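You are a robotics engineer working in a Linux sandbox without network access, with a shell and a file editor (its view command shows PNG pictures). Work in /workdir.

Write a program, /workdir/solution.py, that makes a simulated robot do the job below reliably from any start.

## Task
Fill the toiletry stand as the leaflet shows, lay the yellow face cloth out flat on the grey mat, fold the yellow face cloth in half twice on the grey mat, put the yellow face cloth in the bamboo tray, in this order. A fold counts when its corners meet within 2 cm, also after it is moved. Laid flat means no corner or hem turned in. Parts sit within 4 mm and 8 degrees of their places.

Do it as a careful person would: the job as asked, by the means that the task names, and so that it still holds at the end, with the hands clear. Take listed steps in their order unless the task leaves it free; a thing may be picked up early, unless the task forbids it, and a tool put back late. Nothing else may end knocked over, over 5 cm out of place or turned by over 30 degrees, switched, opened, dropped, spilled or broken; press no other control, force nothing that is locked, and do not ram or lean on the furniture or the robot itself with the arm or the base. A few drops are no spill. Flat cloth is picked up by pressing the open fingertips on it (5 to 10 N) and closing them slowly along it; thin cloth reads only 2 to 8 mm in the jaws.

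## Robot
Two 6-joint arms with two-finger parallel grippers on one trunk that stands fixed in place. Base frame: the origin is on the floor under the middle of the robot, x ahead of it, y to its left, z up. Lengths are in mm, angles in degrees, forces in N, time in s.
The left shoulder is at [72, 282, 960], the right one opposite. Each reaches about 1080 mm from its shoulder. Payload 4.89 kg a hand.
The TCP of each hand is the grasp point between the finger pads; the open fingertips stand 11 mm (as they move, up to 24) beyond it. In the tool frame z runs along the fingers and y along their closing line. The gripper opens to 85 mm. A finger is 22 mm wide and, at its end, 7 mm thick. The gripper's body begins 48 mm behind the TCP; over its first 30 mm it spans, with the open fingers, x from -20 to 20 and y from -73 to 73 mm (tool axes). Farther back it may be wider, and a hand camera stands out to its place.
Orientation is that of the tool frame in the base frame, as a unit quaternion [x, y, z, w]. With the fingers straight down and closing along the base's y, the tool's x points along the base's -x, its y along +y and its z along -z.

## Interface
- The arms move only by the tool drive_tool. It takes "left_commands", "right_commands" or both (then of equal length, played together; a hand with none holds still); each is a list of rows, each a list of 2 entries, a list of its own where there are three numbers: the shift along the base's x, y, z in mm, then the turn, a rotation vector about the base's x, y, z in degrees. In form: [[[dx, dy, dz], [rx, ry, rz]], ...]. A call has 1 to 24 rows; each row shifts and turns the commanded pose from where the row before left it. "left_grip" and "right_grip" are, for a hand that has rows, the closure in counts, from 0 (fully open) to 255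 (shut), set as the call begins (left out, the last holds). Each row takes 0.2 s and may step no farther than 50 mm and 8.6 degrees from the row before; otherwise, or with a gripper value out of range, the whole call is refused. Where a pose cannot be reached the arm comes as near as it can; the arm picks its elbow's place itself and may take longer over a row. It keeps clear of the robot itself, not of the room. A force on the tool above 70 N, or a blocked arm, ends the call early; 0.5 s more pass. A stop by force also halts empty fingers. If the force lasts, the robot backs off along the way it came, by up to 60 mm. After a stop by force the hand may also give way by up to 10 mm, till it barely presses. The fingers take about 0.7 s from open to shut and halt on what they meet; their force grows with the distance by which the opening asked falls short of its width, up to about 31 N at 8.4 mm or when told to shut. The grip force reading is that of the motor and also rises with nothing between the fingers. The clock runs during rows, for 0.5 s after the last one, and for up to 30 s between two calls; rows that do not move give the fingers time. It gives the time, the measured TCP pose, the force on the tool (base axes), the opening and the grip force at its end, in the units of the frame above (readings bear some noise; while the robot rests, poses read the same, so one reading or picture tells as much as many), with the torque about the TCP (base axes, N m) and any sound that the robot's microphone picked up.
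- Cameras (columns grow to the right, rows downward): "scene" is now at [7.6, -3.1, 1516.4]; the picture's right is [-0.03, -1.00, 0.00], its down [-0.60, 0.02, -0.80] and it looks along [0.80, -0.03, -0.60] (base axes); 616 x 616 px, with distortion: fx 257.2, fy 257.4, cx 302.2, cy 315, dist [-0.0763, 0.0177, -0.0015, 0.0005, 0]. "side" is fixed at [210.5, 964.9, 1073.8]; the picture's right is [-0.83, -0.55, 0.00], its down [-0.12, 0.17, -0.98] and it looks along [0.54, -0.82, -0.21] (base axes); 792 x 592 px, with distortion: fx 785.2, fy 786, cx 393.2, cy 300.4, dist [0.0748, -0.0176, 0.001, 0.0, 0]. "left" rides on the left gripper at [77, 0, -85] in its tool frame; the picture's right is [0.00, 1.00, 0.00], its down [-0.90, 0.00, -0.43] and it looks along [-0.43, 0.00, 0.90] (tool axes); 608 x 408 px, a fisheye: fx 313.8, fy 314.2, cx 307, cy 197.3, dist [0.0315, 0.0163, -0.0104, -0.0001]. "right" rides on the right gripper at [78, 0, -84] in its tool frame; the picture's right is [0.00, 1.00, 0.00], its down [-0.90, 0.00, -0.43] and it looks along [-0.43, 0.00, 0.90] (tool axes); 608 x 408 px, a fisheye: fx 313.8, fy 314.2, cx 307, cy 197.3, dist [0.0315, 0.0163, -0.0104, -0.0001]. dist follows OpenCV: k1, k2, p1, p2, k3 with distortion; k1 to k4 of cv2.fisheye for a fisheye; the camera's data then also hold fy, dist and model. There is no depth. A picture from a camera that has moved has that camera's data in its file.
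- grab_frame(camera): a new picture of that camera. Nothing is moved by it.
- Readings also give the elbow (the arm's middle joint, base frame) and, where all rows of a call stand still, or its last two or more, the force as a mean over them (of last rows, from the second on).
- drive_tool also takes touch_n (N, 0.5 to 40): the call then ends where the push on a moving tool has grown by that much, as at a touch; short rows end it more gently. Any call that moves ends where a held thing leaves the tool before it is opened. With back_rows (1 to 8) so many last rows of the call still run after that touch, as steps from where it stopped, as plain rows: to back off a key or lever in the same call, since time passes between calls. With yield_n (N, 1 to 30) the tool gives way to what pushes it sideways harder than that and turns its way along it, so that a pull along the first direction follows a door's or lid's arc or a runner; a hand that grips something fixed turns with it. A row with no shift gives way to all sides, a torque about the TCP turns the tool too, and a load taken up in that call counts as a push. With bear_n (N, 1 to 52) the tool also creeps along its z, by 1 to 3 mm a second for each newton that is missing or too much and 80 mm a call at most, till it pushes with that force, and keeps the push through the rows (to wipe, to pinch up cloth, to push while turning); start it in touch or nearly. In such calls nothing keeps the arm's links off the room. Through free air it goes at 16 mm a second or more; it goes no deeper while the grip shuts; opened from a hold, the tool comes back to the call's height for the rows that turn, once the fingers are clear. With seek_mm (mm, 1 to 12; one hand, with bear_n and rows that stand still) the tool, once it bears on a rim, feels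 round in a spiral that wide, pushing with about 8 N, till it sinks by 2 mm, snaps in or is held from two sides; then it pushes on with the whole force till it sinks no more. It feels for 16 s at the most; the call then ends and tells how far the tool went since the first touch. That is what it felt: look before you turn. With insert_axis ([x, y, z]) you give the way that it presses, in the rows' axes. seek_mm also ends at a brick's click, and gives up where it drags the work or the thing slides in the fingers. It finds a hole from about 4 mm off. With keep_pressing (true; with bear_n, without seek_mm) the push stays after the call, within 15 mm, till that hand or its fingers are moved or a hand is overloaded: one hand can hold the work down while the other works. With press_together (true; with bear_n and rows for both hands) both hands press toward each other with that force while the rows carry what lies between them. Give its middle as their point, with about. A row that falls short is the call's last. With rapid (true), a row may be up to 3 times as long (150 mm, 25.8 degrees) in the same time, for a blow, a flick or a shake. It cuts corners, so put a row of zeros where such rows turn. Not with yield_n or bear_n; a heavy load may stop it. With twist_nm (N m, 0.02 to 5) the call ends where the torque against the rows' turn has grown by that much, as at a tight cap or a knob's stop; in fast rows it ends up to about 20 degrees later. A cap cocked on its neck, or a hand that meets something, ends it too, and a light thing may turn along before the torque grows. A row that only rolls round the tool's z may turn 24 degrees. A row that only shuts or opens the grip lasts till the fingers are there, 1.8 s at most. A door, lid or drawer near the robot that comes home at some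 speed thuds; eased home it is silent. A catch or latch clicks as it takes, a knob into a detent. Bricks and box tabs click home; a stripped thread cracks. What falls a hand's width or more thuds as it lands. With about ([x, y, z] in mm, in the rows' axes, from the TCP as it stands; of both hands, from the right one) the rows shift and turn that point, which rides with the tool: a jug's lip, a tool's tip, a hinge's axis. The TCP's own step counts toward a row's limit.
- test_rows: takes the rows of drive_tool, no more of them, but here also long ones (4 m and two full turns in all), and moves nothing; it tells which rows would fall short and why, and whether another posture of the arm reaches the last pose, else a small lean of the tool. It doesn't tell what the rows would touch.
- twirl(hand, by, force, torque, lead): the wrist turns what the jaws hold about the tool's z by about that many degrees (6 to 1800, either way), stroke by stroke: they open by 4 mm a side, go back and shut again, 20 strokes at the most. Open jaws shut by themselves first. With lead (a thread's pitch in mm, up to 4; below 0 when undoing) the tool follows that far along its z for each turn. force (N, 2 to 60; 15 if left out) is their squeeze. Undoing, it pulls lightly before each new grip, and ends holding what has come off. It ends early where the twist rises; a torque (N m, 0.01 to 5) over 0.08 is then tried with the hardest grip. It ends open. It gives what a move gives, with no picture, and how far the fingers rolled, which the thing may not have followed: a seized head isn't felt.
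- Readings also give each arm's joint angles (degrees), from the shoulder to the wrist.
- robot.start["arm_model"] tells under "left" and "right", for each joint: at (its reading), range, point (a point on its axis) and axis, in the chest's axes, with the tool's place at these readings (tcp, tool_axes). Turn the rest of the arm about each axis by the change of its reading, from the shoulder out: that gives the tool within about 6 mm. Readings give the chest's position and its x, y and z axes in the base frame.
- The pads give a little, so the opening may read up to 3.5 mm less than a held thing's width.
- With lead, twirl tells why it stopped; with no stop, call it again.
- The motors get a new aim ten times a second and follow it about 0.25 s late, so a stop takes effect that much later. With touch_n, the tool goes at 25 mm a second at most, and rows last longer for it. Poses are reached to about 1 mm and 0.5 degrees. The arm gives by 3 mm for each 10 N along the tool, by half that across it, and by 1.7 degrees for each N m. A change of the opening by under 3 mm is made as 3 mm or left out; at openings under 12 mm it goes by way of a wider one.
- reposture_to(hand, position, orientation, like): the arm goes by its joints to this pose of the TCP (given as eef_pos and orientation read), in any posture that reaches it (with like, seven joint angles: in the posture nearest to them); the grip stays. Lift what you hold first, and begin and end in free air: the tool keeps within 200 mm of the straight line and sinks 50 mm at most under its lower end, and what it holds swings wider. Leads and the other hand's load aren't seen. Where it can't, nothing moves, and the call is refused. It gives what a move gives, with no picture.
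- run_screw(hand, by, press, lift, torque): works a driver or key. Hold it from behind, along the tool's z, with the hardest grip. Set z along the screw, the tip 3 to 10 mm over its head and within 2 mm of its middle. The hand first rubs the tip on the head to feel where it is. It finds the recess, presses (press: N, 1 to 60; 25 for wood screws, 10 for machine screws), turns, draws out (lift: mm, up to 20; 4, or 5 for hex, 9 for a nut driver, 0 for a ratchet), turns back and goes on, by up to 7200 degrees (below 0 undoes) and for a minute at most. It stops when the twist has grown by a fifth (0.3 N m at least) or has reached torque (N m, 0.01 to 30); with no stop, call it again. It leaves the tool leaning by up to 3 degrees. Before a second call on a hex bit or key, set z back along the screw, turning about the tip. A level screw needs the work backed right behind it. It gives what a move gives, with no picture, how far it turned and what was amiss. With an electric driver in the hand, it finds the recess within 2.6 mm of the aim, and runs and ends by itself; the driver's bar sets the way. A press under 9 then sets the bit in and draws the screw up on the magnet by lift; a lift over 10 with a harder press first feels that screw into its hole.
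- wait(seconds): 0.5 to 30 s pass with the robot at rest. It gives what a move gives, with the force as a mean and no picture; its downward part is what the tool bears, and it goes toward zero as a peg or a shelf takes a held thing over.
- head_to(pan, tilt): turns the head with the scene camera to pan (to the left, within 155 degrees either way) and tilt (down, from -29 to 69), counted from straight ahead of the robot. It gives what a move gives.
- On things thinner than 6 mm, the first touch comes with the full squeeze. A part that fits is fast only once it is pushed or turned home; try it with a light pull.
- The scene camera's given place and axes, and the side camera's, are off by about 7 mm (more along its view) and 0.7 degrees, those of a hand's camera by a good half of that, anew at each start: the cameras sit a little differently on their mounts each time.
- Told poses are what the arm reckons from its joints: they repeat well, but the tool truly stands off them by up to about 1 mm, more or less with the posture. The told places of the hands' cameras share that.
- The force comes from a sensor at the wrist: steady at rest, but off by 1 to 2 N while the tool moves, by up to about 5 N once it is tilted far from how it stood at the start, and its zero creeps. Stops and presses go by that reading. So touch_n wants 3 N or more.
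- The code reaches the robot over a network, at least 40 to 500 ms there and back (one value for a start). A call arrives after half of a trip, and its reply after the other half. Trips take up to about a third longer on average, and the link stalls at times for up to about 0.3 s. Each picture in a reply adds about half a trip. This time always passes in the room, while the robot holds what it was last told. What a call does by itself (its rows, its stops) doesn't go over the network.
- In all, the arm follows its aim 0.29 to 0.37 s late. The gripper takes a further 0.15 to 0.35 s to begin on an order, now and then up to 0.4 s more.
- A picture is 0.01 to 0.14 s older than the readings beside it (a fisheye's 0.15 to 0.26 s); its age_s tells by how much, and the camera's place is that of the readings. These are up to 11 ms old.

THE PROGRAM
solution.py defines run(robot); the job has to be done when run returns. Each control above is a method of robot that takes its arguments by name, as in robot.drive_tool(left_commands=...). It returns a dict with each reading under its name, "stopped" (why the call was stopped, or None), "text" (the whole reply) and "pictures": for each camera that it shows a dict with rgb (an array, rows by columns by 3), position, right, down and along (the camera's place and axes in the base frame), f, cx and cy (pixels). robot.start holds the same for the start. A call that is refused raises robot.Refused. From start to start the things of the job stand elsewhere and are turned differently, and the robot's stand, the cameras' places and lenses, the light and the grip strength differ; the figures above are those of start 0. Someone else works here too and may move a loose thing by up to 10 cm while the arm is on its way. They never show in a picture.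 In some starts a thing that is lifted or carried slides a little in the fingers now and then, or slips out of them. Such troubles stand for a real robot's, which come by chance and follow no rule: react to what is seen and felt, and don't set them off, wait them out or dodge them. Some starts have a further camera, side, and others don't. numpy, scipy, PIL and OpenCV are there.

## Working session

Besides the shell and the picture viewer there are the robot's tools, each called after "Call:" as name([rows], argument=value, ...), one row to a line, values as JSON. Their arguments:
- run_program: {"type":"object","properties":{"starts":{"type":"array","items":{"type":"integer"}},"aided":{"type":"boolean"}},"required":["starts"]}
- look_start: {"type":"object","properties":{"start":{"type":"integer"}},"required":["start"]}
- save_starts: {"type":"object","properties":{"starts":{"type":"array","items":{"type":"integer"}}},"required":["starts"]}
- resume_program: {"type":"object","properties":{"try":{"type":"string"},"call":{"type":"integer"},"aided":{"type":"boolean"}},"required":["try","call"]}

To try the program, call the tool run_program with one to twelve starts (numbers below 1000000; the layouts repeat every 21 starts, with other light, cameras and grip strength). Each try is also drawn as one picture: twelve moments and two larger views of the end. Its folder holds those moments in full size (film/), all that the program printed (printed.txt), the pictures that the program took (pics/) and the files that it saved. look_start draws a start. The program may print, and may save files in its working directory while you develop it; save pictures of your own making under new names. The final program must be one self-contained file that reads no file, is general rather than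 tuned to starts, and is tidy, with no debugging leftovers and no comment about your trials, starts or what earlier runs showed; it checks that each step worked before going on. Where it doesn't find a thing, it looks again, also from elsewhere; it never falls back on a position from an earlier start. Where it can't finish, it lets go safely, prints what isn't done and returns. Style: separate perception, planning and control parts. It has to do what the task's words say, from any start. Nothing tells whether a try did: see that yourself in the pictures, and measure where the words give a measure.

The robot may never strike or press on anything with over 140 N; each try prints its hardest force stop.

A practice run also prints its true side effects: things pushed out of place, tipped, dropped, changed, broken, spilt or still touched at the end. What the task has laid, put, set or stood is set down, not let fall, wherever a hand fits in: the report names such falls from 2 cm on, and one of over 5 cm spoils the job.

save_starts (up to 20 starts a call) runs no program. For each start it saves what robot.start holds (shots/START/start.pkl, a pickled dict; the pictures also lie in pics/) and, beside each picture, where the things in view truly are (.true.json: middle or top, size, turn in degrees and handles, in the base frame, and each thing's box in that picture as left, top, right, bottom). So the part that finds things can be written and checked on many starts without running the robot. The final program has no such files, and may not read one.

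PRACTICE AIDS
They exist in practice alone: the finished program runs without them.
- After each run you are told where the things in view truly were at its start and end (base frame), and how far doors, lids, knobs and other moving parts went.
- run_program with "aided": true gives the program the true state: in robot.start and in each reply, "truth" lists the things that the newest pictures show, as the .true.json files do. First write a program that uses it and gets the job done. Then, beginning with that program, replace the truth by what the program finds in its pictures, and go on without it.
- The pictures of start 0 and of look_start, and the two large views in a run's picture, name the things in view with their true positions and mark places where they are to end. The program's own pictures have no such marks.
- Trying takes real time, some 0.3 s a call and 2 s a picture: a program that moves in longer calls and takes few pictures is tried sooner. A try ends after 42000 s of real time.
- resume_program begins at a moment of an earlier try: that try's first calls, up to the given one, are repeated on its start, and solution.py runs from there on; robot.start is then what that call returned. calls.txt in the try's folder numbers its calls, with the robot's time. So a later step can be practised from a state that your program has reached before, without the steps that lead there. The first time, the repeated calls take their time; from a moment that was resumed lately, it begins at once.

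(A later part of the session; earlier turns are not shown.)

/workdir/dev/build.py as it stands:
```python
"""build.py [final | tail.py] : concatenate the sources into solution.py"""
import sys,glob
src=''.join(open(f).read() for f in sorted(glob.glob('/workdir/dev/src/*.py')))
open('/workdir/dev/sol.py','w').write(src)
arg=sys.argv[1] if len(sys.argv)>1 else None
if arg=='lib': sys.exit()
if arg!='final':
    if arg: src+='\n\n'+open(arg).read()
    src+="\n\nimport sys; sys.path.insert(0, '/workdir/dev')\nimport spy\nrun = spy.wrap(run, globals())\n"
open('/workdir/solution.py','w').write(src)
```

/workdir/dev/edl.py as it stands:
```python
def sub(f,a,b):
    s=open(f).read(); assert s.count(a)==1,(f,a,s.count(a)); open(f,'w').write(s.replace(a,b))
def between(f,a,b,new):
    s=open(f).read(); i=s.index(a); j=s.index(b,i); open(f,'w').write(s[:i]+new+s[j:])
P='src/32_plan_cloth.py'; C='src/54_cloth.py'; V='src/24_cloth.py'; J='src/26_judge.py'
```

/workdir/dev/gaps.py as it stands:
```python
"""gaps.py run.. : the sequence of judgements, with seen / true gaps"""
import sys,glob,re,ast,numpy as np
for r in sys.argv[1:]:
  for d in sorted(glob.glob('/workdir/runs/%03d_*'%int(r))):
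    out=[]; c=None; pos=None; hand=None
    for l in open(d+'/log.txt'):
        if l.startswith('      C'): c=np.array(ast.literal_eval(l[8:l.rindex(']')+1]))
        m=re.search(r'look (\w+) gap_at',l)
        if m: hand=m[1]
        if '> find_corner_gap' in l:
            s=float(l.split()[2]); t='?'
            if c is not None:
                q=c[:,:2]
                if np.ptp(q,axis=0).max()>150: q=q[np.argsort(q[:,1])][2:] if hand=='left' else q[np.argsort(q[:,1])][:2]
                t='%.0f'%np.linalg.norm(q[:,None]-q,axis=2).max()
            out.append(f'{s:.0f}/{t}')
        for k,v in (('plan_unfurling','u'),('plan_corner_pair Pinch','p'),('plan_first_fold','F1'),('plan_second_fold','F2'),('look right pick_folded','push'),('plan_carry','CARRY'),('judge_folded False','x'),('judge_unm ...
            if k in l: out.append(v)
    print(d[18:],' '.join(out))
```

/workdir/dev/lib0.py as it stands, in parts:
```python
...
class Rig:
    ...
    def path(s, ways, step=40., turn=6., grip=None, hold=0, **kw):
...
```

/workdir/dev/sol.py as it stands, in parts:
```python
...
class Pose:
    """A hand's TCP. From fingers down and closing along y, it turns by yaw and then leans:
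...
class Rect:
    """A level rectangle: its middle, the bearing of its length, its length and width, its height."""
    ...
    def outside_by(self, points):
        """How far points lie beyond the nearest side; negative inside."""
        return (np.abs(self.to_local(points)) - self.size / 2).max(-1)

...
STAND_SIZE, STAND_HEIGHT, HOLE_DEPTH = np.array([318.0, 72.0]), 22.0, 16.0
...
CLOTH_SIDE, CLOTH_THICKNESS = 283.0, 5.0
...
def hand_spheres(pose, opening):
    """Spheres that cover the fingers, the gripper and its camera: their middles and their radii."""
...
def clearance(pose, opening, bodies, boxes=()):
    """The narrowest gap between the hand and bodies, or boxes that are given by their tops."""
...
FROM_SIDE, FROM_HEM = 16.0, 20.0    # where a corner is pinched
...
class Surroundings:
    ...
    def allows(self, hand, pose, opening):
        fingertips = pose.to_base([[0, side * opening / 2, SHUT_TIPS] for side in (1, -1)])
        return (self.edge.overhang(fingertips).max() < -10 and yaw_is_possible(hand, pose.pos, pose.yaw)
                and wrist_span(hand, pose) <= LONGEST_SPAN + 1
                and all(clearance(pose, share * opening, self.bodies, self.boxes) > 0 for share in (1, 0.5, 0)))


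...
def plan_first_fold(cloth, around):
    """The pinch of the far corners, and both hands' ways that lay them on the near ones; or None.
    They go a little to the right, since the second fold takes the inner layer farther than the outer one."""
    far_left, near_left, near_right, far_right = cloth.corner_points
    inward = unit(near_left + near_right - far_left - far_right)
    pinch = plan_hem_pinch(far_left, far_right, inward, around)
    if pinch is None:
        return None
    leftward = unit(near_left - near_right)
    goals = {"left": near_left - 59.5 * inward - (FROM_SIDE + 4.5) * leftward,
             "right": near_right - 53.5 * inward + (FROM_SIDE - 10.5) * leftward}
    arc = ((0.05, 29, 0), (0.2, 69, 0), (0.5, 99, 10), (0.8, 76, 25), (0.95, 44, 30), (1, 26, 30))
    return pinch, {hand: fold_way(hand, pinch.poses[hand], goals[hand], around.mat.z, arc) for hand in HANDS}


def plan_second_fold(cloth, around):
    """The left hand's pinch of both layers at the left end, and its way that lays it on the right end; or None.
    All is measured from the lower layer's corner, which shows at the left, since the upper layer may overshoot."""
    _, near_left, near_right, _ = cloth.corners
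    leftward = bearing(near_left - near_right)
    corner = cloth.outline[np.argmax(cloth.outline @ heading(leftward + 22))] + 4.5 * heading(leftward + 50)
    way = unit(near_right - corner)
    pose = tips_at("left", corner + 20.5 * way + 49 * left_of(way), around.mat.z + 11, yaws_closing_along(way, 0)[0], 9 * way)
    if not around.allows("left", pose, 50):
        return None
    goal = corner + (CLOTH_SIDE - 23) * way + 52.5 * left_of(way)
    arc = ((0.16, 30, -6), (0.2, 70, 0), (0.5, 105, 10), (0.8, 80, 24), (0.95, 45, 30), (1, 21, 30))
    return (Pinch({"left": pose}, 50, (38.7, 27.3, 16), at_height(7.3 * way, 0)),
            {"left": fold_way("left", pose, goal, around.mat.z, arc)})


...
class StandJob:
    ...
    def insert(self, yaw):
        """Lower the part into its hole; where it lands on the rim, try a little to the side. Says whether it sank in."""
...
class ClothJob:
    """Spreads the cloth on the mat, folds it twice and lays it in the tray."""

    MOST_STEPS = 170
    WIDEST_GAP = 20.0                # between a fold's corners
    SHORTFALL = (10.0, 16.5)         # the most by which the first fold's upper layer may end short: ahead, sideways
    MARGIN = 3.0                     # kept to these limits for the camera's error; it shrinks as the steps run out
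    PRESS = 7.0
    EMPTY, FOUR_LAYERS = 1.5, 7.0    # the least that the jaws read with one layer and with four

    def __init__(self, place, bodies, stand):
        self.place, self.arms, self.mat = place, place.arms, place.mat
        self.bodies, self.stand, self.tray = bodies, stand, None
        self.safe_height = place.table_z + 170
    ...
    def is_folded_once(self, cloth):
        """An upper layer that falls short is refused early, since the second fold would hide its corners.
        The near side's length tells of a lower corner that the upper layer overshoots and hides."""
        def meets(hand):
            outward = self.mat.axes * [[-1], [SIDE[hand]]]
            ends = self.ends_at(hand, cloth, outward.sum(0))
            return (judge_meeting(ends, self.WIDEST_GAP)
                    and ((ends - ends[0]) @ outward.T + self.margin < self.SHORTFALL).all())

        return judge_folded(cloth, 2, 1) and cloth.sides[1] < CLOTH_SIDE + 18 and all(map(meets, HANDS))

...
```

```bash
cd /workdir/dev; sed -n 1,42p src/30_plan_parts.py; sed -n '/^class Rect/,/^class Edge/p' src/10_base.py; grep -n "def tip_length" -A6 src/10_base.py; python3 - <<'EOF'
from sol import *
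st=Rect(np.array([781.,240.]),-92+90,STAND_SIZE,762.)
p=Pose(np.array([819.4,183.,774.1]),109.)
for s in (1,.5,0): print(clearance(p,42*s,[],[st]))
m,r=hand_spheres(p,42); print(np.c_[m,r,st.outside_by(m)].round(1)[:14])
EOF
grep -l "T toiletry stand" /workdir/runs/{080,090,098,110}_*/log.txt; for r in 080 090 098 110; do for d in /workdir/runs/${r}_*; do [ -f $d/log.txt ] && echo $d $(grep "T toiletry stand" $d/log.txt | wc -l); done; done | head
```

```text
# ======================================================================================================
# Planning
# ======================================================================================================

def hand_spheres(pose, opening):
    """Spheres that cover the fingers, the gripper and its camera: their middles and their radii."""
    half = opening / 2
    paired = [(0, half + 3, tip_length(opening) - 10, 11), (0, half + 8, -10, 14), (0, half + 14, -35, 20),
              (0, 53, -63, 22), (0, 25, -68, 22)]
    spheres = np.array(paired + [(x, -y, z, radius) for x, y, z, radius in paired]
                       + [(0, 0, -105, 42), (0, 0, -150, 45), (83, 0, -98, 28), (-50, 0, -120, 28)])
    return pose.to_base(spheres[:, :3]), spheres[:, 3]


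def clearance(pose, opening, bodies, boxes=()):
    """The narrowest gap between the hand and bodies, or boxes that are given by their tops."""
    middles, radii = hand_spheres(pose, opening)
    distances = [body.distance_to(middles) for body in bodies]
    distances += [np.hypot(np.maximum(box.outside_by(middles), 0), np.maximum(middles[:, 2] - box.z, 0))
                  for box in boxes]
    return min([np.inf] + [float((distance - radii).min()) for distance in distances])


def yaws_closing_along(direction, liked):
    """The yaws at which the fingers close along a direction, the nearest to the liked one first."""
    return sorted(wrap(bearing(direction) - 90, 180) + np.array([-180, 0, 180]), key=lambda yaw: abs(yaw - liked))


def walls_of(tray):
    return [Rect(tray.to_base(normal * (tray.size - TRAY_WALL) / 2), tray.yaw,
                 np.where(normal, TRAY_WALL, tray.size), tray.z) for normal in SQUARE_NORMALS]


# ------------------------------------------------------------------------------------------------------
# Taking and placing the parts
# ------------------------------------------------------------------------------------------------------

AMPLE_CLEARANCE = 14.0
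CARRY_MARGIN = 24.0

class Rect:
    """A level rectangle: its middle, the bearing of its length, its length and width, its height."""
    centre: np.ndarray
    yaw: float
    size: np.ndarray
    z: float

    @property
    def axes(self):
        return heading(np.array([self.yaw, self.yaw + 90]))

    def to_base(self, local):
        return self.centre + np.asarray(local, float) @ self.axes

    def to_local(self, points):
        return (np.asarray(points, float)[..., :2] - self.centre) @ self.axes.T

    def outside_by(self, points):
        """How far points lie beyond the nearest side; negative inside."""
        return (np.abs(self.to_local(points)) - self.size / 2).max(-1)

    @property
    def corners(self):
        return self.to_base(np.array([[1, 1], [-1, 1], [-1, -1], [1, -1]]) * self.size / 2)

    def rim(self, count, share=0.9):
        """Points along the four sides, and the outward normals there."""
        run = np.linspace(-share, share, count)[:, None]
        normals = np.repeat(SQUARE_NORMALS, count, axis=0)
        points = (normals + np.tile(run, (4, 1)) * left_of(normals)) * self.size / 2
        return self.to_base(points), normals @ self.axes


def enclosing_rect(points, z, yaw_near=0.0):
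    """The smallest rectangle round the points, with its first axis within 45 degrees of yaw_near."""
    centre, size, yaw = cv2.minAreaRect(np.asarray(points, np.float32))
    if abs(wrap(yaw - yaw_near, 180)) > 45:
        size = size[::-1]
    return Rect(np.array(centre), yaw_near + wrap(yaw - yaw_near, 90), np.array(size), z)


# ------------------------------------------------------------------------------------------------------
# The arms and hands
# ------------------------------------------------------------------------------------------------------

ARM_BASE = {hand: np.array([60.0, 420.0 * SIDE[hand], 960.0]) for hand in HANDS}
TOOL_LENGTH, WRIST_OFFSET, WRIST_LINK, LONGEST_SPAN = 242.0, 134.0, 100.0, 810.0
FULL_OPENING = 85.0
CAMERA_PLACE = (77.0, 0.0, -85.0)
YAW_RANGE = 155.0


def wrist_span(hand, pose):
    """The distance from shoulder to wrist that a pose needs."""
    along = pose.axes[:, 2]
    wrist = pose.pos - TOOL_LENGTH * along - ARM_BASE[hand]
    offset = np.degrees(np.arcsin(min(1.0, WRIST_OFFSET / norm(wrist[:2]))))
    outward = heading(bearing(wrist) + SIDE[hand] * offset)
    wrist = wrist - WRIST_LINK * unit(np.cross(along, at_height(left_of(outward), 0)))
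    return float(np.hypot(wrist[:2] @ outward, wrist[2]))


def outward_from(hand, point):
    return unit(np.asarray(point)[:2] - ARM_BASE[hand][:2])


def yaw_is_possible(hand, point, yaw):
    return abs(yaw - bearing(outward_from(hand, point))) <= YAW_RANGE


def within_reach(hand, pose):
    """The pose, leaning away from the robot by as much more as the arm needs to get there."""
    if wrist_span(hand, pose) <= LONGEST_SPAN:
        return pose
    outward, low, high = outward_from(hand, pose.pos), 0.0, 50.0
    for _ in range(9):
        middle = (low + high) / 2
        if wrist_span(hand, Pose(pose.pos, pose.yaw, pose.lean + middle * outward)) <= LONGEST_SPAN:
            high = middle
        else:
            low = middle
    return Pose(pose.pos, pose.yaw, pose.lean + high * outward)


def tip_length(opening):
    """How far the fingertips stand beyond the TCP."""
    return float(np.interp(opening, [0, 30, 50, 70, FULL_OPENING], [24, 23.5, 21, 16.5, 11]))
211:def tip_length(opening):
212-    """How far the fingertips stand beyond the TCP."""
213-    return float(np.interp(opening, [0, 30, 50, 70, FULL_OPENING], [24, 23.5, 21, 16.5, 11]))
0.024759211598208708
3.7871691478508467
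7.550032618076507
[[ 7.967e+02  1.752e+02  7.621e+02  1.100e+01  2.820e+01]
 [ 7.920e+02  1.736e+02  7.841e+02  1.400e+01  3.000e+01]
 [ 7.863e+02  1.716e+02  8.091e+02  2.000e+01  3.220e+01]
 [ 7.693e+02  1.657e+02  8.371e+02  2.200e+01  3.860e+01]
 [ 7.958e+02  1.749e+02  8.421e+02  2.200e+01  2.860e+01]
 [ 8.421e+02  1.908e+02  7.621e+02  1.100e+01  1.100e+01]
 [ 8.468e+02  1.924e+02  7.841e+02  1.400e+01  9.200e+00]
 [ 8.525e+02  1.944e+02  8.091e+02  2.000e+01  7.100e+00]
 [ 8.695e+02  2.003e+02  8.371e+02  2.200e+01  6.000e-01]
 [ 8.430e+02  1.911e+02  8.421e+02  2.200e+01  1.070e+01]
 [ 8.194e+02  1.830e+02  8.791e+02  4.200e+01  1.960e+01]
 [ 8.194e+02  1.830e+02  9.241e+02  4.500e+01  1.960e+01]
 [ 8.464e+02  1.045e+02  8.721e+02  2.800e+01  9.710e+01]
 [ 8.031e+02  2.303e+02  8.941e+02  2.800e+01 -2.710e+01]]grep: /workdir/runs/080_*/log.txt: No such file or directory
grep: /workdir/runs/090_*/log.txt: No such file or directory
grep: /workdir/runs/098_*/log.txt: No such file or directory
grep: /workdir/runs/110_*/log.txt: No such file or directory
```

```bash
cd /workdir/dev; python3 gaps.py 119; cat > /tmp/e2.py <<'EOF'
import sys; sys.path.insert(0,'/workdir/dev')
from edl import *
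sub(P,'(FROM_SIDE + 4.5) * leftward','(FROM_SIDE + 8) * leftward')
sub(P,'(FROM_SIDE - 10.5) * leftward','(FROM_SIDE - 13) * leftward')
sub(P,'(CLOTH_SIDE - 23) * way + 52.5 *','(CLOTH_SIDE - 24) * way + 53 *')
sub(P,'self.bodies, self.boxes) > 0 for','self.bodies, self.boxes) > 4 for')
sub(C,'CLOTH_SIDE + 18','CLOTH_SIDE + 20')
sub(C,'(10.0, 16.5) ','(10.0, 19.0) ')
EOF
python3 /tmp/e2.py; python3 build.py tail_j.py; grep -h "find_layer_ends\|judge_meeting\|^R tray\|^R  g" /workdir/runs/119_*/log.txt | cut -c1-200
```

```text
start136 u p p p F1 F2 8/10 push CARRY 13/13
start137 u u p p F1 F2 10/14 push CARRY 16/16
start138 u p F1 F2 12/20 push CARRY 18/19
start139 u p F1 F2 9/17 push CARRY 20/18
start140 u p F1 F2 12/20 push CARRY 17/17
start141 u p F1 F2 7/12 push CARRY 18/16
start142 u p p F1 F2 20/23 push CARRY 19/18
start143 u p F1 F2 13/15 push CARRY 22/19
start144 u p p p u
start145 u p F1 F2 13/15 push CARRY 19/17
start146 u p F1 F2 15/22 push CARRY 18/20
start147 u p F1 F2 12/17 push CARRY 17/16
   > find_layer_ends [[ 661.3  -97.5]
   > judge_meeting True
R  g 1    xy 10 3d 21 [[0, -3, 6], [2, -10, 11], [4, -1, 21]] z0 746 top 783
   > find_layer_ends [[ 638.3 -300.6]
   > judge_meeting True
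R tray1   xy 13 3d 20 [[1, -4, 6], [1, -8, 11], [2, 5, 19]] z0 749 top 781
   > find_layer_ends [[ 659.9 -140.7]
   > judge_meeting True
R  g 1    xy 14 3d 18 [[3, -6, 5], [-5, -13, 9], [4, -3, 17]] z0 746 top 783
   > find_layer_ends [[ 631.1 -386.3]
   > judge_meeting True
R tray1   xy 16 3d 19 [[1, -6, 5], [-11, -9, 6], [-8, 7, 16]] z0 749 top 781
   > find_layer_ends [[ 656.8 -146.8]
   > judge_meeting True
R  g 1    xy 20 3d 23 [[12, -7, 5], [8, -18, 11], [3, -6, 14]] z0 746 top 788
   > find_layer_ends [[ 658.3 -400.7]
   > judge_meeting False
R tray0   xy 19 3d 20 [[13, -4, 6], [9, -11, 11], [-1, 6, 14]] z0 749 top 784
   > find_layer_ends [[ 659.9  -99. ]
   > judge_meeting True
R  g 1    xy 17 3d 22 [[2, -9, 5], [2, -17, 14], [0, -7, 18]] z0 746 top 782
   > find_layer_ends [[ 648.6 -312.4]
   > judge_meeting False
R tray0   xy 18 3d 20 [[7, -8, 4], [2, -13, 12], [-3, 4, 17]] z0 749 top 783
   > find_layer_ends [[ 656.6 -249.6]
   > judge_meeting True
R  g 1    xy 20 3d 22 [[-3, -4, 5], [-2, -20, 8], [-1, -7, 19]] z0 746 top 779
   > find_layer_ends [[ 650.5 -520.1]
   > judge_meeting True
R tray1   xy 17 3d 19 [[-4, -5, 5], [-3, -17, 9], [-5, -1, 18]] z0 749 top 786
   > find_layer_ends [[ 710.5 -144. ]
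   > judge_meeting True
R  g 1    xy 12 3d 17 [[-3, 2, 5], [0, -10, 8], [1, -2, 17]] z0 746 top 781
   > find_layer_ends [[ 706.3 -421.9]
   > judge_meeting False
R tray0   xy 16 3d 20 [[-2, 5, 5], [-3, -6, 10], [-5, 10, 17]] z0 749 top 787
   > find_layer_ends [[ 668.1 -150.3]
   > judge_meeting False
R  g 0    xy 23 3d 25 [[0, -3, 5], [10, -21, 8], [8, -7, 18]] z0 746 top 778
   > find_layer_ends [[ 643.8 -385.1]
   > judge_meeting False
R tray0   xy 18 3d 20 [[-1, -5, 5], [6, -17, 8], [0, -2, 19]] z0 749 top 783
   > find_layer_ends [[657.8 -40.6]
   > judge_meeting True
R  g 1    xy 15 3d 24 [[0, 0, 6], [0, -15, 8], [0, -3, 24]] z0 746 top 783
   > find_layer_ends [[ 659.4 -303.9]
   > judge_meeting False
R tray0   xy 19 3d 22 [[2, -3, 5], [1, -11, 10], [-4, 7, 21]] z0 749 top 783
   > find_layer_ends [[ 662.  -149.4]
   > judge_meeting True
R  g 1    xy 15 3d 20 [[3, -3, 5], [4, -14, 12], [-1, -3, 20]] z0 747 top 781
   > find_layer_ends [[ 641.2 -405.4]
   > judge_meeting False
R tray0   xy 17 3d 22 [[3, -2, 7], [1, -8, 14], [-4, 8, 20]] z0 749 top 784
   > find_layer_ends [[ 661.3 -251.9]
   > judge_meeting True
R  g 1    xy 22 3d 25 [[-2, -10, 5], [4, -22, 11], [3, -10, 17]] z0 746 top 780
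   > find_layer_ends [[ 642.2 -456.6]
   > judge_meeting False
R tray0   xy 20 3d 23 [[0, -10, 6], [5, -20, 11], [1, -4, 16]] z0 749 top 785
   > find_layer_ends [[ 655.5 -147.1]
   > judge_meeting True
R  g 1    xy 17 3d 19 [[1, -3, 5], [0, -17, 8], [1, -4, 18]] z0 746 top 780
   > find_layer_ends [[ 666.2 -371.2]
   > judge_meeting True
R tray1   xy 16 3d 19 [[3, -5, 5], [0, -13, 9], [-3, 3, 18]] z0 749 top 782
```

Call:
run_program(starts=[148,149,150,151,152,153,154,155,156,157,158,159], aided=true)

```text
start 148: the program ran to its end; ended at 317 s after 134 calls; force stops 0; side effects: none; picture: runs/120_start148/film.png
truly, at the start (base frame, mm): toiletry stand middle [757.0, 157.0, 751.0], turned -87.0 degrees; footed soap dish middle [707.0, 274.0, 756.0], turned 126.0 degrees; shampoo bottle middle [1044.0, 295.0, 782.0], turned 138.0 degrees; shower gel bottle middle [699.0, 401.0, 782.0], turned 0.0 degrees; lotion bottle middle [876.0, 294.0, 782.0], turned -134.0 degrees; tooth mug middle [790.0, 422.0, 777.0], turned -33.0 degrees; round guest soap middle [614.0, 294.0, 750.0], turned 41.0 degrees; yellow face cloth middle [981.0, -470.0, 758.0], its own corners [[1070.0, -406.0, 743.0], [1004.0, -538.0, 743.0], [949.0, -568.0, 743.0], [898.0, -351.0, 747.0]], 36% lying open; grey mat top [785.0, -100.0, 743.0], turned -90.0 degrees; bamboo tray top [731.0, -417.0, 746.0], turned -83.0 degrees; bamboo tray middle [731.0, -417.0, 753.0], turned -83.0 degrees
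truly, at the end (base frame, mm): toiletry stand middle [757.0, 157.0, 751.0], turned -87.0 degrees; footed soap dish middle [707.0, 274.0, 756.0], turned 126.0 degrees; shampoo bottle middle [1044.0, 295.0, 782.0], turned 138.0 degrees; shower gel bottle middle [699.0, 401.0, 782.0], turned 0.0 degrees; lotion bottle middle [876.0, 294.0, 782.0], turned -134.0 degrees; tooth mug middle [790.0, 422.0, 777.0], turned -33.0 degrees; round guest soap middle [614.0, 294.0, 750.0], turned 41.0 degrees; yellow face cloth middle [731.0, -418.0, 761.0], its own corners [[672.0, -495.0, 760.0], [666.0, -483.0, 768.0], [672.0, -490.0, 749.0], [669.0, -485.0, 755.0]], 26% lying open; grey mat top [785.0, -100.0, 743.0], turned -90.0 degrees; bamboo tray top [731.0, -417.0, 746.0], turned -83.0 degrees; bamboo tray middle [731.0, -417.0, 753.0], turned -83.0 degrees

start 149: the program ran to its end; ended at 390 s after 160 calls; force stops 0; side effects: none; picture: runs/120_start149/film.png
truly, at the start (base frame, mm): toiletry stand middle [785.0, 250.0, 751.0], turned -90.0 degrees; footed soap dish middle [639.0, 353.0, 756.0], turned -101.0 degrees; shampoo bottle middle [831.0, 325.0, 782.0], turned -151.0 degrees; shower gel bottle middle [943.0, 424.0, 782.0], turned 72.0 degrees; lotion bottle middle [854.0, 404.0, 782.0], turned -142.0 degrees; tooth mug middle [939.0, 341.0, 777.0], turned 2.0 degrees; round guest soap middle [683.0, 554.0, 750.0], turned 155.0 degrees; yellow face cloth middle [991.0, -328.0, 760.0], its own corners [[1052.0, -236.0, 743.0], [1046.0, -376.0, 743.0], [1014.0, -432.0, 743.0], [871.0, -253.0, 748.0]], 36% lying open; grey mat top [785.0, 0.0, 743.0], turned -90.0 degrees; bamboo tray top [709.0, -328.0, 746.0], turned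 -90.0 degrees; bamboo tray middle [709.0, -328.0, 753.0], turned -90.0 degrees
truly, at the end (base frame, mm): toiletry stand middle [785.0, 250.0, 751.0], turned -90.0 degrees; footed soap dish middle [639.0, 353.0, 756.0], turned -101.0 degrees; shampoo bottle middle [831.0, 325.0, 782.0], turned -151.0 degrees; shower gel bottle middle [943.0, 424.0, 782.0], turned 72.0 degrees; lotion bottle middle [854.0, 404.0, 782.0], turned -142.0 degrees; tooth mug middle [939.0, 341.0, 777.0], turned 2.0 degrees; round guest soap middle [683.0, 554.0, 750.0], turned 155.0 degrees; yellow face cloth middle [705.0, -327.0, 758.0], its own corners [[639.0, -393.0, 769.0], [636.0, -385.0, 750.0], [640.0, -400.0, 754.0], [639.0, -400.0, 761.0]], 26% lying open; grey mat top [785.0, 0.0, 743.0], turned -90.0 degrees; bamboo tray top [709.0, -328.0, 746.0], turned -90.0 degrees; bamboo tray middle [709.0, -328.0, 753.0], turned -90.0 degrees

start 150: the program ran to its end; ended at 459 s after 176 calls; force stops 0; side effects: none; picture: runs/120_start150/film.png
truly, at the start (base frame, mm): toiletry stand middle [830.0, 259.0, 751.0], turned -92.0 degrees; footed soap dish middle [657.0, 424.0, 756.0], turned 131.0 degrees; shampoo bottle middle [660.0, 340.0, 782.0], turned -54.0 degrees; shower gel bottle middle [830.0, 439.0, 782.0], turned 71.0 degrees; lotion bottle middle [958.0, 441.0, 782.0], turned 173.0 degrees; tooth mug middle [756.0, 391.0, 777.0], turned -58.0 degrees; round guest soap middle [765.0, 519.0, 750.0], turned -3.0 degrees; yellow face cloth middle [961.0, -360.0, 758.0], its own corners [[1036.0, -285.0, 743.0], [993.0, -421.0, 745.0], [951.0, -463.0, 743.0], [859.0, -261.0, 748.0]], 36% lying open; grey mat top [785.0, 0.0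, 743.0], turned -90.0 degrees; bamboo tray top [733.0, -318.0, 746.0], turned -84.0 degrees; bamboo tray middle [733.0, -318.0, 753.0], turned -84.0 degrees
truly, at the end (base frame, mm): toiletry stand middle [830.0, 259.0, 751.0], turned -92.0 degrees; footed soap dish middle [657.0, 424.0, 756.0], turned 131.0 degrees; shampoo bottle middle [660.0, 340.0, 782.0], turned -54.0 degrees; shower gel bottle middle [830.0, 439.0, 782.0], turned 71.0 degrees; lotion bottle middle [958.0, 441.0, 782.0], turned 173.0 degrees; tooth mug middle [756.0, 391.0, 777.0], turned -58.0 degrees; round guest soap middle [765.0, 519.0, 750.0], turned -3.0 degrees; yellow face cloth middle [732.0, -313.0, 758.0], its own corners [[667.0, -387.0, 756.0], [666.0, -381.0, 750.0], [666.0, -378.0, 767.0], [676.0, -394.0, 760.0]], 28% lying open; grey mat top [785.0, 0.0, 743.0], turned -90.0 degrees; bamboo tray top [733.0, -318.0, 746.0], turned -84.0 degrees; bamboo tray middle [733.0, -318.0, 753.0], turned -84.0 degrees

start 151: the program ran to its end; ended at 335 s after 134 calls; force stops 0; side effects: none; picture: runs/120_start151/film.png
truly, at the start (base frame, mm): toiletry stand middle [808.0, 251.0, 751.0], turned -95.0 degrees; footed soap dish middle [869.0, 351.0, 756.0], turned 171.0 degrees; shampoo bottle middle [688.0, 528.0, 782.0], turned 43.0 degrees; shower gel bottle middle [725.0, 375.0, 782.0], turned -121.0 degrees; lotion bottle middle [899.0, 435.0, 782.0], turned -98.0 degrees; tooth mug middle [822.0, 510.0, 777.0], turned -132.0 degrees; round guest soap middle [655.0, 433.0, 750.0], turned -22.0 degrees; yellow face cloth middle [1021.0, -300.0, 757.0], its own corners [[1083.0, -207.0, 743.0], [1063.0, -355.0, 743.0], [1021.0,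 -406.0, 743.0], [907.0, -212.0, 748.0]], 37% lying open; grey mat top [785.0, 0.0, 743.0], turned -90.0 degrees; bamboo tray top [720.0, -321.0, 746.0], turned -81.0 degrees; bamboo tray middle [720.0, -321.0, 753.0], turned -81.0 degrees
truly, at the end (base frame, mm): toiletry stand middle [808.0, 251.0, 751.0], turned -95.0 degrees; footed soap dish middle [869.0, 351.0, 756.0], turned 171.0 degrees; shampoo bottle middle [688.0, 528.0, 782.0], turned 43.0 degrees; shower gel bottle middle [725.0, 375.0, 782.0], turned -121.0 degrees; lotion bottle middle [899.0, 435.0, 782.0], turned -98.0 degrees; tooth mug middle [822.0, 510.0, 777.0], turned -132.0 degrees; round guest soap middle [655.0, 433.0, 750.0], turned -22.0 degrees; yellow face cloth middle [723.0, -320.0, 759.0], its own corners [[658.0, -395.0, 759.0], [671.0, -393.0, 770.0], [662.0, -389.0, 749.0], [673.0, -403.0, 749.0]], 27% lying open; grey mat top [785.0, 0.0, 743.0], turned -90.0 degrees; bamboo tray top [720.0, -321.0, 746.0], turned -81.0 degrees; bamboo tray middle [720.0, -321.0, 753.0], turned -81.0 degrees

start 152: the program ran to its end; ended at 327 s after 133 calls; force stops 0; side effects: none; picture: runs/120_start152/film.png
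truly, at the start (base frame, mm): toiletry stand middle [798.0, 211.0, 751.0], turned -89.0 degrees; footed soap dish middle [642.0, 312.0, 756.0], turned -130.0 degrees; shampoo bottle middle [808.0, 333.0, 782.0], turned 121.0 degrees; shower gel bottle middle [888.0, 358.0, 782.0], turned -159.0 degrees; lotion bottle middle [759.0, 449.0, 782.0], turned -153.0 degrees; tooth mug middle [738.0, 301.0, 777.0], turned -23.0 degrees; round guest soap middle [690.0, 407.0, 750.0], turned -71.0 degrees; yellow face cloth middle [1001.0, -354.0, 757.0], its own corners [[1084.0, -278.0, 743.0], [1029.0, -418.0, 743.0], [979.0, -457.0, 743.0], [920.0, -240.0, 747.0]], 36% lying open; grey mat top [785.0, -50.0, 743.0], turned -90.0 degrees; bamboo tray top [724.0, -410.0, 746.0], turned -85.0 degrees; bamboo tray middle [724.0, -410.0, 753.0], turned -85.0 degrees
truly, at the end (base frame, mm): toiletry stand middle [798.0, 211.0, 751.0], turned -89.0 degrees; footed soap dish middle [642.0, 312.0, 756.0], turned -130.0 degrees; shampoo bottle middle [808.0, 333.0, 782.0], turned 121.0 degrees; shower gel bottle middle [888.0, 358.0, 782.0], turned -159.0 degrees; lotion bottle middle [759.0, 449.0, 782.0], turned -153.0 degrees; tooth mug middle [738.0, 301.0, 777.0], turned -23.0 degrees; round guest soap middle [690.0, 407.0, 750.0], turned -71.0 degrees; yellow face cloth middle [721.0, -407.0, 760.0], its own corners [[662.0, -486.0, 762.0], [660.0, -472.0, 769.0], [665.0, -479.0, 749.0], [664.0, -485.0, 755.0]], 27% lying open; grey mat top [785.0, -50.0, 743.0], turned -90.0 degrees; bamboo tray top [724.0, -410.0, 746.0], turned -85.0 degrees; bamboo tray middle [724.0, -410.0, 753.0], turned -85.0 degrees

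start 153: the program ran to its end; ended at 341 s after 133 calls; force stops 0; side effects: none; picture: runs/120_start153/film.png
truly, at the start (base frame, mm): toiletry stand middle [782.0, 245.0, 751.0], turned -91.0 degrees; footed soap dish middle [877.0, 377.0, 756.0], turned 0.0 degrees; shampoo bottle middle [887.0, 547.0, 782.0], turned 13.0 degrees; shower gel bottle middle [980.0, 262.0, 782.0], turned 54.0 degrees; lotion bottle middle [711.0, 334.0, 782.0], turned -162.0 degrees; tooth mug middle [802.0, 368.0, 777.0], turned -6.0 degrees; round guest soap middle [814.0, 521.0, 750.0], turned -1.0 degrees; yellow face cloth middle [984.0, -329.0, 760.0], its own corners [[1045.0, -236.0, 743.0], [1036.0, -377.0, 743.0], [1005.0, -432.0, 743.0], [865.0, -254.0, 748.0]], 36% lying open; grey mat top [785.0, 0.0, 743.0], turned -90.0 degrees; bamboo tray top [712.0, -332.0, 746.0], turned -93.0 degrees; bamboo tray middle [712.0, -332.0, 753.0], turned -93.0 degrees
truly, at the end (base frame, mm): toiletry stand middle [782.0, 245.0, 751.0], turned -91.0 degrees; footed soap dish middle [877.0, 377.0, 756.0], turned 0.0 degrees; shampoo bottle middle [887.0, 547.0, 782.0], turned 13.0 degrees; shower gel bottle middle [980.0, 262.0, 782.0], turned 54.0 degrees; lotion bottle middle [711.0, 334.0, 782.0], turned -162.0 degrees; tooth mug middle [802.0, 368.0, 777.0], turned -6.0 degrees; round guest soap middle [814.0, 521.0, 750.0], turned -1.0 degrees; yellow face cloth middle [711.0, -331.0, 758.0], its own corners [[639.0, -399.0, 760.0], [642.0, -389.0, 768.0], [639.0, -390.0, 749.0], [641.0, -399.0, 754.0]], 27% lying open; grey mat top [785.0, 0.0, 743.0], turned -90.0 degrees; bamboo tray top [712.0, -332.0, 746.0], turned -93.0 degrees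; bamboo tray middle [712.0, -332.0, 753.0], turned -93.0 degrees

start 154: the program ran to its end; ended at 344 s after 130 calls; force stops 0; side effects: none; picture: runs/120_start154/film.png
truly, at the start (base frame, mm): toiletry stand middle [804.0, 232.0, 751.0], turned -90.0 degrees; footed soap dish middle [676.0, 327.0, 756.0], turned -68.0 degrees; shampoo bottle middle [663.0, 450.0, 782.0], turned -62.0 degrees; shower gel bottle middle [953.0, 510.0, 782.0], turned 20.0 degrees; lotion bottle middle [804.0, 388.0, 782.0], turned 113.0 degrees; tooth mug middle [955.0, 427.0, 777.0], turned -175.0 degrees; round guest soap middle [981.0, 315.0, 750.0], turned 171.0 degrees; yellow face cloth middle [974.0, -349.0, 759.0], its own corners [[1036.0, -261.0, 743.0], [1017.0, -404.0, 743.0], [976.0, -454.0, 743.0], [857.0, -269.0, 748.0]], 35% lying open; grey mat top [785.0, 0.0, 743.0], turned -90.0 degrees; bamboo tray top [713.0, -356.0, 746.0], turned -87.0 degrees; bamboo tray middle [713.0, -356.0, 753.0], turned -87.0 degrees
truly, at the end (base frame, mm): toiletry stand middle [804.0, 232.0, 751.0], turned -90.0 degrees; footed soap dish middle [676.0, 327.0, 756.0], turned -68.0 degrees; shampoo bottle middle [663.0, 450.0, 782.0], turned -62.0 degrees; shower gel bottle middle [953.0, 510.0, 782.0], turned 20.0 degrees; lotion bottle middle [804.0, 388.0, 782.0], turned 113.0 degrees; tooth mug middle [955.0, 427.0, 777.0], turned -175.0 degrees; round guest soap middle [981.0, 315.0, 750.0], turned 171.0 degrees; yellow face cloth middle [676.0, 23.0, 750.0], its own corners [[725.0, 196.0, 767.0], [836.0, -59.0, 746.0], [570.0, -149.0, 748.0], [669.0, 80.0, 746.0]], 71% lying open; grey mat top [785.0, 0.0, 743.0], turned -90.0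 degrees; bamboo tray top [713.0, -356.0, 746.0], turned -87.0 degrees; bamboo tray middle [713.0, -356.0, 753.0], turned -87.0 degrees

start 155: the program ran to its end; ended at 320 s after 133 calls; force stops 0; side effects: none; picture: runs/120_start155/film.png
truly, at the start (base frame, mm): toiletry stand middle [794.0, 245.0, 751.0], turned -86.0 degrees; footed soap dish middle [729.0, 392.0, 756.0], turned -69.0 degrees; shampoo bottle middle [836.0, 382.0, 782.0], turned -71.0 degrees; shower gel bottle middle [783.0, 554.0, 782.0], turned 116.0 degrees; lotion bottle middle [964.0, 499.0, 782.0], turned -131.0 degrees; tooth mug middle [931.0, 383.0, 777.0], turned 141.0 degrees; round guest soap middle [721.0, 489.0, 750.0], turned 74.0 degrees; yellow face cloth middle [1015.0, -328.0, 759.0], its own corners [[1077.0, -239.0, 743.0], [1065.0, -377.0, 743.0], [1033.0, -432.0, 743.0], [897.0, -248.0, 748.0]], 36% lying open; grey mat top [785.0, 0.0, 743.0], turned -90.0 degrees; bamboo tray top [715.0, -334.0, 746.0], turned -88.0 degrees; bamboo tray middle [715.0, -334.0, 753.0], turned -88.0 degrees
truly, at the end (base frame, mm): toiletry stand middle [794.0, 245.0, 751.0], turned -86.0 degrees; footed soap dish middle [729.0, 392.0, 756.0], turned -69.0 degrees; shampoo bottle middle [836.0, 382.0, 782.0], turned -71.0 degrees; shower gel bottle middle [783.0, 554.0, 782.0], turned 116.0 degrees; lotion bottle middle [964.0, 499.0, 782.0], turned -131.0 degrees; tooth mug middle [931.0, 383.0, 777.0], turned 141.0 degrees; round guest soap middle [721.0, 489.0, 750.0], turned 74.0 degrees; yellow face cloth middle [718.0, -335.0, 759.0], its own corners [[646.0, -400.0, 759.0], [654.0, -399.0, 769.0], [653.0, -396.0, 749.0], [656.0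, -410.0, 752.0]], 27% lying open; grey mat top [785.0, 0.0, 743.0], turned -90.0 degrees; bamboo tray top [715.0, -334.0, 746.0], turned -88.0 degrees; bamboo tray middle [715.0, -334.0, 753.0], turned -88.0 degrees

start 156: the program ran to its end; ended at 326 s after 134 calls; force stops 0; side effects: none; picture: runs/120_start156/film.png
truly, at the start (base frame, mm): toiletry stand middle [790.0, 154.0, 751.0], turned -95.0 degrees; footed soap dish middle [728.0, 443.0, 756.0], turned -119.0 degrees; shampoo bottle middle [641.0, 448.0, 782.0], turned -120.0 degrees; shower gel bottle middle [859.0, 279.0, 782.0], turned -11.0 degrees; lotion bottle middle [641.0, 253.0, 782.0], turned 53.0 degrees; tooth mug middle [933.0, 283.0, 777.0], turned -36.0 degrees; round guest soap middle [739.0, 309.0, 750.0], turned -74.0 degrees; yellow face cloth middle [1011.0, -400.0, 758.0], its own corners [[1074.0, -308.0, 743.0], [1048.0, -457.0, 744.0], [1012.0, -501.0, 743.0], [903.0, -314.0, 747.0]], 35% lying open; grey mat top [785.0, -100.0, 743.0], turned -90.0 degrees; bamboo tray top [699.0, -460.0, 746.0], turned -91.0 degrees; bamboo tray middle [699.0, -460.0, 753.0], turned -91.0 degrees
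truly, at the end (base frame, mm): toiletry stand middle [790.0, 154.0, 751.0], turned -95.0 degrees; footed soap dish middle [728.0, 443.0, 756.0], turned -119.0 degrees; shampoo bottle middle [641.0, 448.0, 782.0], turned -120.0 degrees; shower gel bottle middle [859.0, 279.0, 782.0], turned -11.0 degrees; lotion bottle middle [641.0, 253.0, 782.0], turned 53.0 degrees; tooth mug middle [933.0, 283.0, 777.0], turned -36.0 degrees; round guest soap middle [739.0, 309.0, 750.0], turned -74.0 degrees; yellow face cloth middle [695.0, -461.0, 760.0], its own corners [[626.0, -531.0, 762.0], [628.0, -521.0, 769.0], [629.0, -522.0, 749.0], [630.0, -533.0, 754.0]], 27% lying open; grey mat top [785.0, -100.0, 743.0], turned -90.0 degrees; bamboo tray top [699.0, -460.0, 746.0], turned -91.0 degrees; bamboo tray middle [699.0, -460.0, 753.0], turned -91.0 degrees

start 157: the program ran to its end; ended at 325 s after 142 calls; force stops 0; side effects: none; picture: runs/120_start157/film.png
truly, at the start (base frame, mm): toiletry stand middle [834.0, 301.0, 751.0], turned -88.0 degrees; footed soap dish middle [617.0, 399.0, 756.0], turned 17.0 degrees; shampoo bottle middle [825.0, 409.0, 782.0], turned 129.0 degrees; shower gel bottle middle [736.0, 623.0, 782.0], turned 5.0 degrees; lotion bottle middle [884.0, 529.0, 782.0], turned -26.0 degrees; tooth mug middle [942.0, 435.0, 777.0], turned -64.0 degrees; round guest soap middle [640.0, 488.0, 750.0], turned -126.0 degrees; yellow face cloth middle [1009.0, -288.0, 760.0], its own corners [[1074.0, -199.0, 743.0], [1060.0, -339.0, 743.0], [1027.0, -392.0, 743.0], [892.0, -208.0, 748.0]], 35% lying open; grey mat top [785.0, 50.0, 743.0], turned -90.0 degrees; bamboo tray top [715.0, -251.0, 746.0], turned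 -94.0 degrees; bamboo tray middle [715.0, -251.0, 753.0], turned -94.0 degrees
truly, at the end (base frame, mm): toiletry stand middle [834.0, 301.0, 751.0], turned -88.0 degrees; footed soap dish middle [617.0, 399.0, 756.0], turned 17.0 degrees; shampoo bottle middle [825.0, 409.0, 782.0], turned 129.0 degrees; shower gel bottle middle [736.0, 623.0, 782.0], turned 5.0 degrees; lotion bottle middle [884.0, 529.0, 782.0], turned -26.0 degrees; tooth mug middle [942.0, 435.0, 777.0], turned -64.0 degrees; round guest soap middle [640.0, 488.0, 750.0], turned -126.0 degrees; yellow face cloth middle [714.0, -249.0, 759.0], its own corners [[640.0, -314.0, 759.0], [636.0, -300.0, 766.0], [636.0, -302.0, 749.0], [646.0, -311.0, 754.0]], 27% lying open; grey mat top [785.0, 50.0, 743.0], turned -90.0 degrees; bamboo tray top [715.0, -251.0, 746.0], turned -94.0 degrees; bamboo tray middle [715.0, -251.0, 753.0], turned -94.0 degrees

start 158: the program ran to its end; ended at 311 s after 134 calls; force stops 0; side effects: none; picture: runs/120_start158/film.png
truly, at the start (base frame, mm): toiletry stand middle [841.0, 236.0, 751.0], turned -91.0 degrees; footed soap dish middle [823.0, 554.0, 756.0], turned -127.0 degrees; shampoo bottle middle [978.0, 445.0, 782.0], turned 73.0 degrees; shower gel bottle middle [631.0, 358.0, 782.0], turned -128.0 degrees; lotion bottle middle [802.0, 311.0, 782.0], turned 77.0 degrees; tooth mug middle [793.0, 409.0, 777.0], turned -134.0 degrees; round guest soap middle [946.0, 362.0, 750.0], turned -151.0 degrees; yellow face cloth middle [983.0, -288.0, 760.0], its own corners [[1027.0, -190.0, 743.0], [1036.0, -332.0, 743.0], [1013.0, -389.0, 743.0], [862.0, -219.0, 747.0]], 34% lying open; grey mat top [785.0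, 0.0, 743.0], turned -90.0 degrees; bamboo tray top [711.0, -346.0, 746.0], turned -99.0 degrees; bamboo tray middle [711.0, -346.0, 753.0], turned -99.0 degrees
truly, at the end (base frame, mm): toiletry stand middle [841.0, 236.0, 751.0], turned -91.0 degrees; footed soap dish middle [823.0, 554.0, 756.0], turned -127.0 degrees; shampoo bottle middle [978.0, 445.0, 782.0], turned 73.0 degrees; shower gel bottle middle [631.0, 358.0, 782.0], turned -128.0 degrees; lotion bottle middle [802.0, 311.0, 782.0], turned 77.0 degrees; tooth mug middle [793.0, 409.0, 777.0], turned -134.0 degrees; round guest soap middle [946.0, 362.0, 750.0], turned -151.0 degrees; yellow face cloth middle [712.0, -340.0, 760.0], its own corners [[633.0, -405.0, 761.0], [634.0, -386.0, 766.0], [644.0, -400.0, 749.0], [639.0, -395.0, 754.0]], 27% lying open; grey mat top [785.0, 0.0, 743.0], turned -90.0 degrees; bamboo tray top [711.0, -346.0, 746.0], turned -99.0 degrees; bamboo tray middle [711.0, -346.0, 753.0], turned -99.0 degrees

start 159: the program ran to its end; ended at 308 s after 139 calls; force stops 0; side effects: none; picture: runs/120_start159/film.png
truly, at the start (base frame, mm): toiletry stand middle [844.0, 271.0, 751.0], turned -87.0 degrees; footed soap dish middle [622.0, 362.0, 756.0], turned -157.0 degrees; shampoo bottle middle [849.0, 511.0, 782.0], turned -83.0 degrees; shower gel bottle middle [719.0, 388.0, 782.0], turned 169.0 degrees; lotion bottle middle [787.0, 391.0, 782.0], turned -61.0 degrees; tooth mug middle [667.0, 462.0, 777.0], turned 98.0 degrees; round guest soap middle [874.0, 375.0, 750.0], turned -109.0 degrees; yellow face cloth middle [1027.0, -274.0, 758.0], its own corners [[1089.0, -184.0, 743.0], [1075.0, -328.0, 743.0],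 [1038.0, -378.0, 743.0], [910.0, -193.0, 748.0]], 36% lying open; grey mat top [785.0, 0.0, 743.0], turned -90.0 degrees; bamboo tray top [733.0, -352.0, 746.0], turned -93.0 degrees; bamboo tray middle [733.0, -352.0, 753.0], turned -93.0 degrees
truly, at the end (base frame, mm): toiletry stand middle [844.0, 271.0, 751.0], turned -87.0 degrees; footed soap dish middle [622.0, 362.0, 756.0], turned -157.0 degrees; shampoo bottle middle [849.0, 511.0, 782.0], turned -83.0 degrees; shower gel bottle middle [719.0, 388.0, 782.0], turned 169.0 degrees; lotion bottle middle [787.0, 391.0, 782.0], turned -61.0 degrees; tooth mug middle [667.0, 462.0, 777.0], turned 98.0 degrees; round guest soap middle [874.0, 375.0, 750.0], turned -109.0 degrees; yellow face cloth middle [737.0, -349.0, 758.0], its own corners [[674.0, -416.0, 762.0], [665.0, -406.0, 766.0], [659.0, -406.0, 749.0], [662.0, -414.0, 759.0]], 28% lying open; grey mat top [785.0, 0.0, 743.0], turned -90.0 degrees; bamboo tray top [733.0, -352.0, 746.0], turned -93.0 degrees; bamboo tray middle [733.0, -352.0, 753.0], turned -93.0 degrees
```

```bash
cd /workdir/dev; cp final_110.py ../solution.py; grep "^R " /workdir/runs/120_*/log.txt | cut -c24-26,37-; python3 gaps.py 120
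```

```text
148 flat [2, 3, 0, 1] [1, 5, 0, 7] 1.0 t 185 at [3. 1.] top 754
148 half 281 [1, 5, 6] [4, -12, 7] [0, 6, 14, 7]
148  g 1    xy 15 3d 22 [[0, 4, 6], [5, -7, 11], [0, 7, 21]] z0 746 top 782
148 tray1   xy 13 3d 21 [[-2, 5, 6], [-1, -5, 11], [-5, 8, 19]] z0 749 top 785
149 flat [1, 2, 3, 0] [9, 0, 5, 0] 1.0 t 258 at [0. 2.] top 755
149 half 297 [3, -12, 4] [-6, -14, 8] [6, 10, 8, 0]
149  g 1    xy 14 3d 22 [[3, -12, 4], [3, -14, 10], [6, -9, 19]] z0 747 top 775
149 tray1   xy 16 3d 21 [[4, -15, 4], [3, -15, 11], [3, -8, 19]] z0 750 top 774
150 flat [1, 0, 3, 2] [5, 0, 0, 6] 1.0 t 318 at [ 1. -2.] top 752
150 half 290 [0, -5, 8] [-1, -7, 6] [4, 12, 10, 4]
150  g 1    xy 18 3d 20 [[-1, -5, 6], [9, -16, 7], [4, -3, 17]] z0 747 top 780
150 tray0   xy 19 3d 20 [[0, -6, 6], [9, -14, 10], [0, 3, 17]] z0 750 top 784
151 flat [2, 3, 0, 1] [3, 10, 0, 8] 0.99 t 196 at [-7. -4.] top 756
151 half 300 [7, -12, -1] [-15, -17, 8] [1, 0, 10, 2]
151  g 0    xy 16 3d 24 [[7, -14, 0], [-5, -7, 10], [9, -9, 20]] z0 746 top 785
151 tray0   xy 18 3d 23 [[9, -16, 0], [-5, -5, 10], [8, -5, 21]] z0 749 top 783
152 flat [2, 3, 0, 1] [1, 6, 6, 7] 1.0 t 192 at [3. 0.] top 754
152 half 291 [0, -4, 5] [-8, -9, 6] [0, 5, 8, 2]
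152  g 1    xy 10 3d 19 [[0, -4, 6], [-1, -8, 14], [2, 2, 19]] z0 746 top 781
152 tray1   xy 14 3d 22 [[-1, -6, 6], [-4, -7, 13], [-4, 7, 20]] z0 749 top 786
153 flat [2, 3, 0, 1] [2, 5, 7, 9] 1.0 t 197 at [4. 0.] top 755
153 half 296 [0, -5, 5] [-9, -10, 6] [0, 5, 8, 2]
153  g 1    xy  9 3d 19 [[0, -5, 6], [-2, -8, 12], [4, -1, 19]] z0 746 top 782
153 tray1   xy 10 3d 19 [[2, -9, 5], [0, -9, 11], [3, 1, 19]] z0 749 top 779
155 flat [2, 3, 0, 1] [2, 6, 0, 9] 1.0 t 182 at [3. 0.] top 755
155 half 299 [6, -9, 2] [-12, -14, 7] [0, 2, 10, 3]
155  g 1    xy 13 3d 24 [[6, -11, 3], [-5, -6, 8], [6, -5, 23]] z0 746 top 784
155 tray1   xy 14 3d 20 [[3, -14, 3], [-7, -4, 10], [1, -3, 20]] z0 749 top 779
156 flat [2, 3, 0, 1] [2, 6, 8, 6] 1.0 t 193 at [1. 1.] top 754
156 half 297 [4, -10, 3] [-10, -14, 6] [0, 3, 6, 0]
156  g 1    xy 12 3d 22 [[4, -10, 4], [1, -12, 13], [5, -4, 21]] z0 746 top 781
156 tray1   xy 12 3d 20 [[1, -11, 5], [-3, -9, 13], [-1, 1, 20]] z0 749 top 783
157 flat [2, 3, 0, 1] [3, 6, 0, 13] 1.0 t 180 at [3. 6.] top 759
157 half 295 [11, -7, 4] [-3, -12, 5] [0, 4, 13, 8]
157  g 1    xy 15 3d 19 [[10, -7, 4], [5, -14, 9], [4, -5, 18]] z0 746 top 784
157 tray1   xy 15 3d 19 [[11, -8, 5], [5, -12, 10], [0, 2, 17]] z0 749 top 783
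158 flat [2, 3, 0, 1] [2, 6, 8, 9] 1.0 t 184 at [2. 0.] top 755
158 half 285 [-3, 5, 5] [-1, -3, 5] [0, 5, 6, 1]
158  g 1    xy 16 3d 19 [[-3, 4, 5], [-1, -12, 13], [2, -2, 19]] z0 746 top 781
158 tray0   xy 19 3d 24 [[-6, 4, 5], [-10, -7, 12], [-12, 12, 17]] z0 749 top 783
159 flat [2, 3, 0, 1] [3, 5, 5, 7] 1.0 t 180 at [2. 3.] top 754
159 half 293 [5, -6, 12] [11, -13, 3] [1, 13, 7, 4]
159  g 1    xy 16 3d 22 [[4, -6, 10], [14, -7, 14], [9, -4, 20]] z0 746 top 782
159 tray1   xy 18 3d 22 [[3, -8, 10], [15, -9, 13], [6, 0, 17]] z0 749 top 782
start148 u p F1 F2 16/15 push CARRY 16/13
start149 u u p F1 F2 5/14 push CARRY 7/16
start150 u p u p F1 F2 14/18 push CARRY 21/19
start151 u p F1 F2 19/16 push CARRY 18/18
start152 u p F1 F2 9/10 push CARRY 15/14
start153 u p F1 F2 7/9 push CARRY 10/10
start154 u p p p u
start155 u p F1 F2 9/13 push CARRY 15/14
start156 u p F1 F2 6/12 push CARRY 9/12
start157 u p F1 F2 6/15 push push CARRY 14/15
start158 u p F1 F2 8/16 push CARRY 18/19
start159 u p F1 F2 6/16 push CARRY 9/18
```

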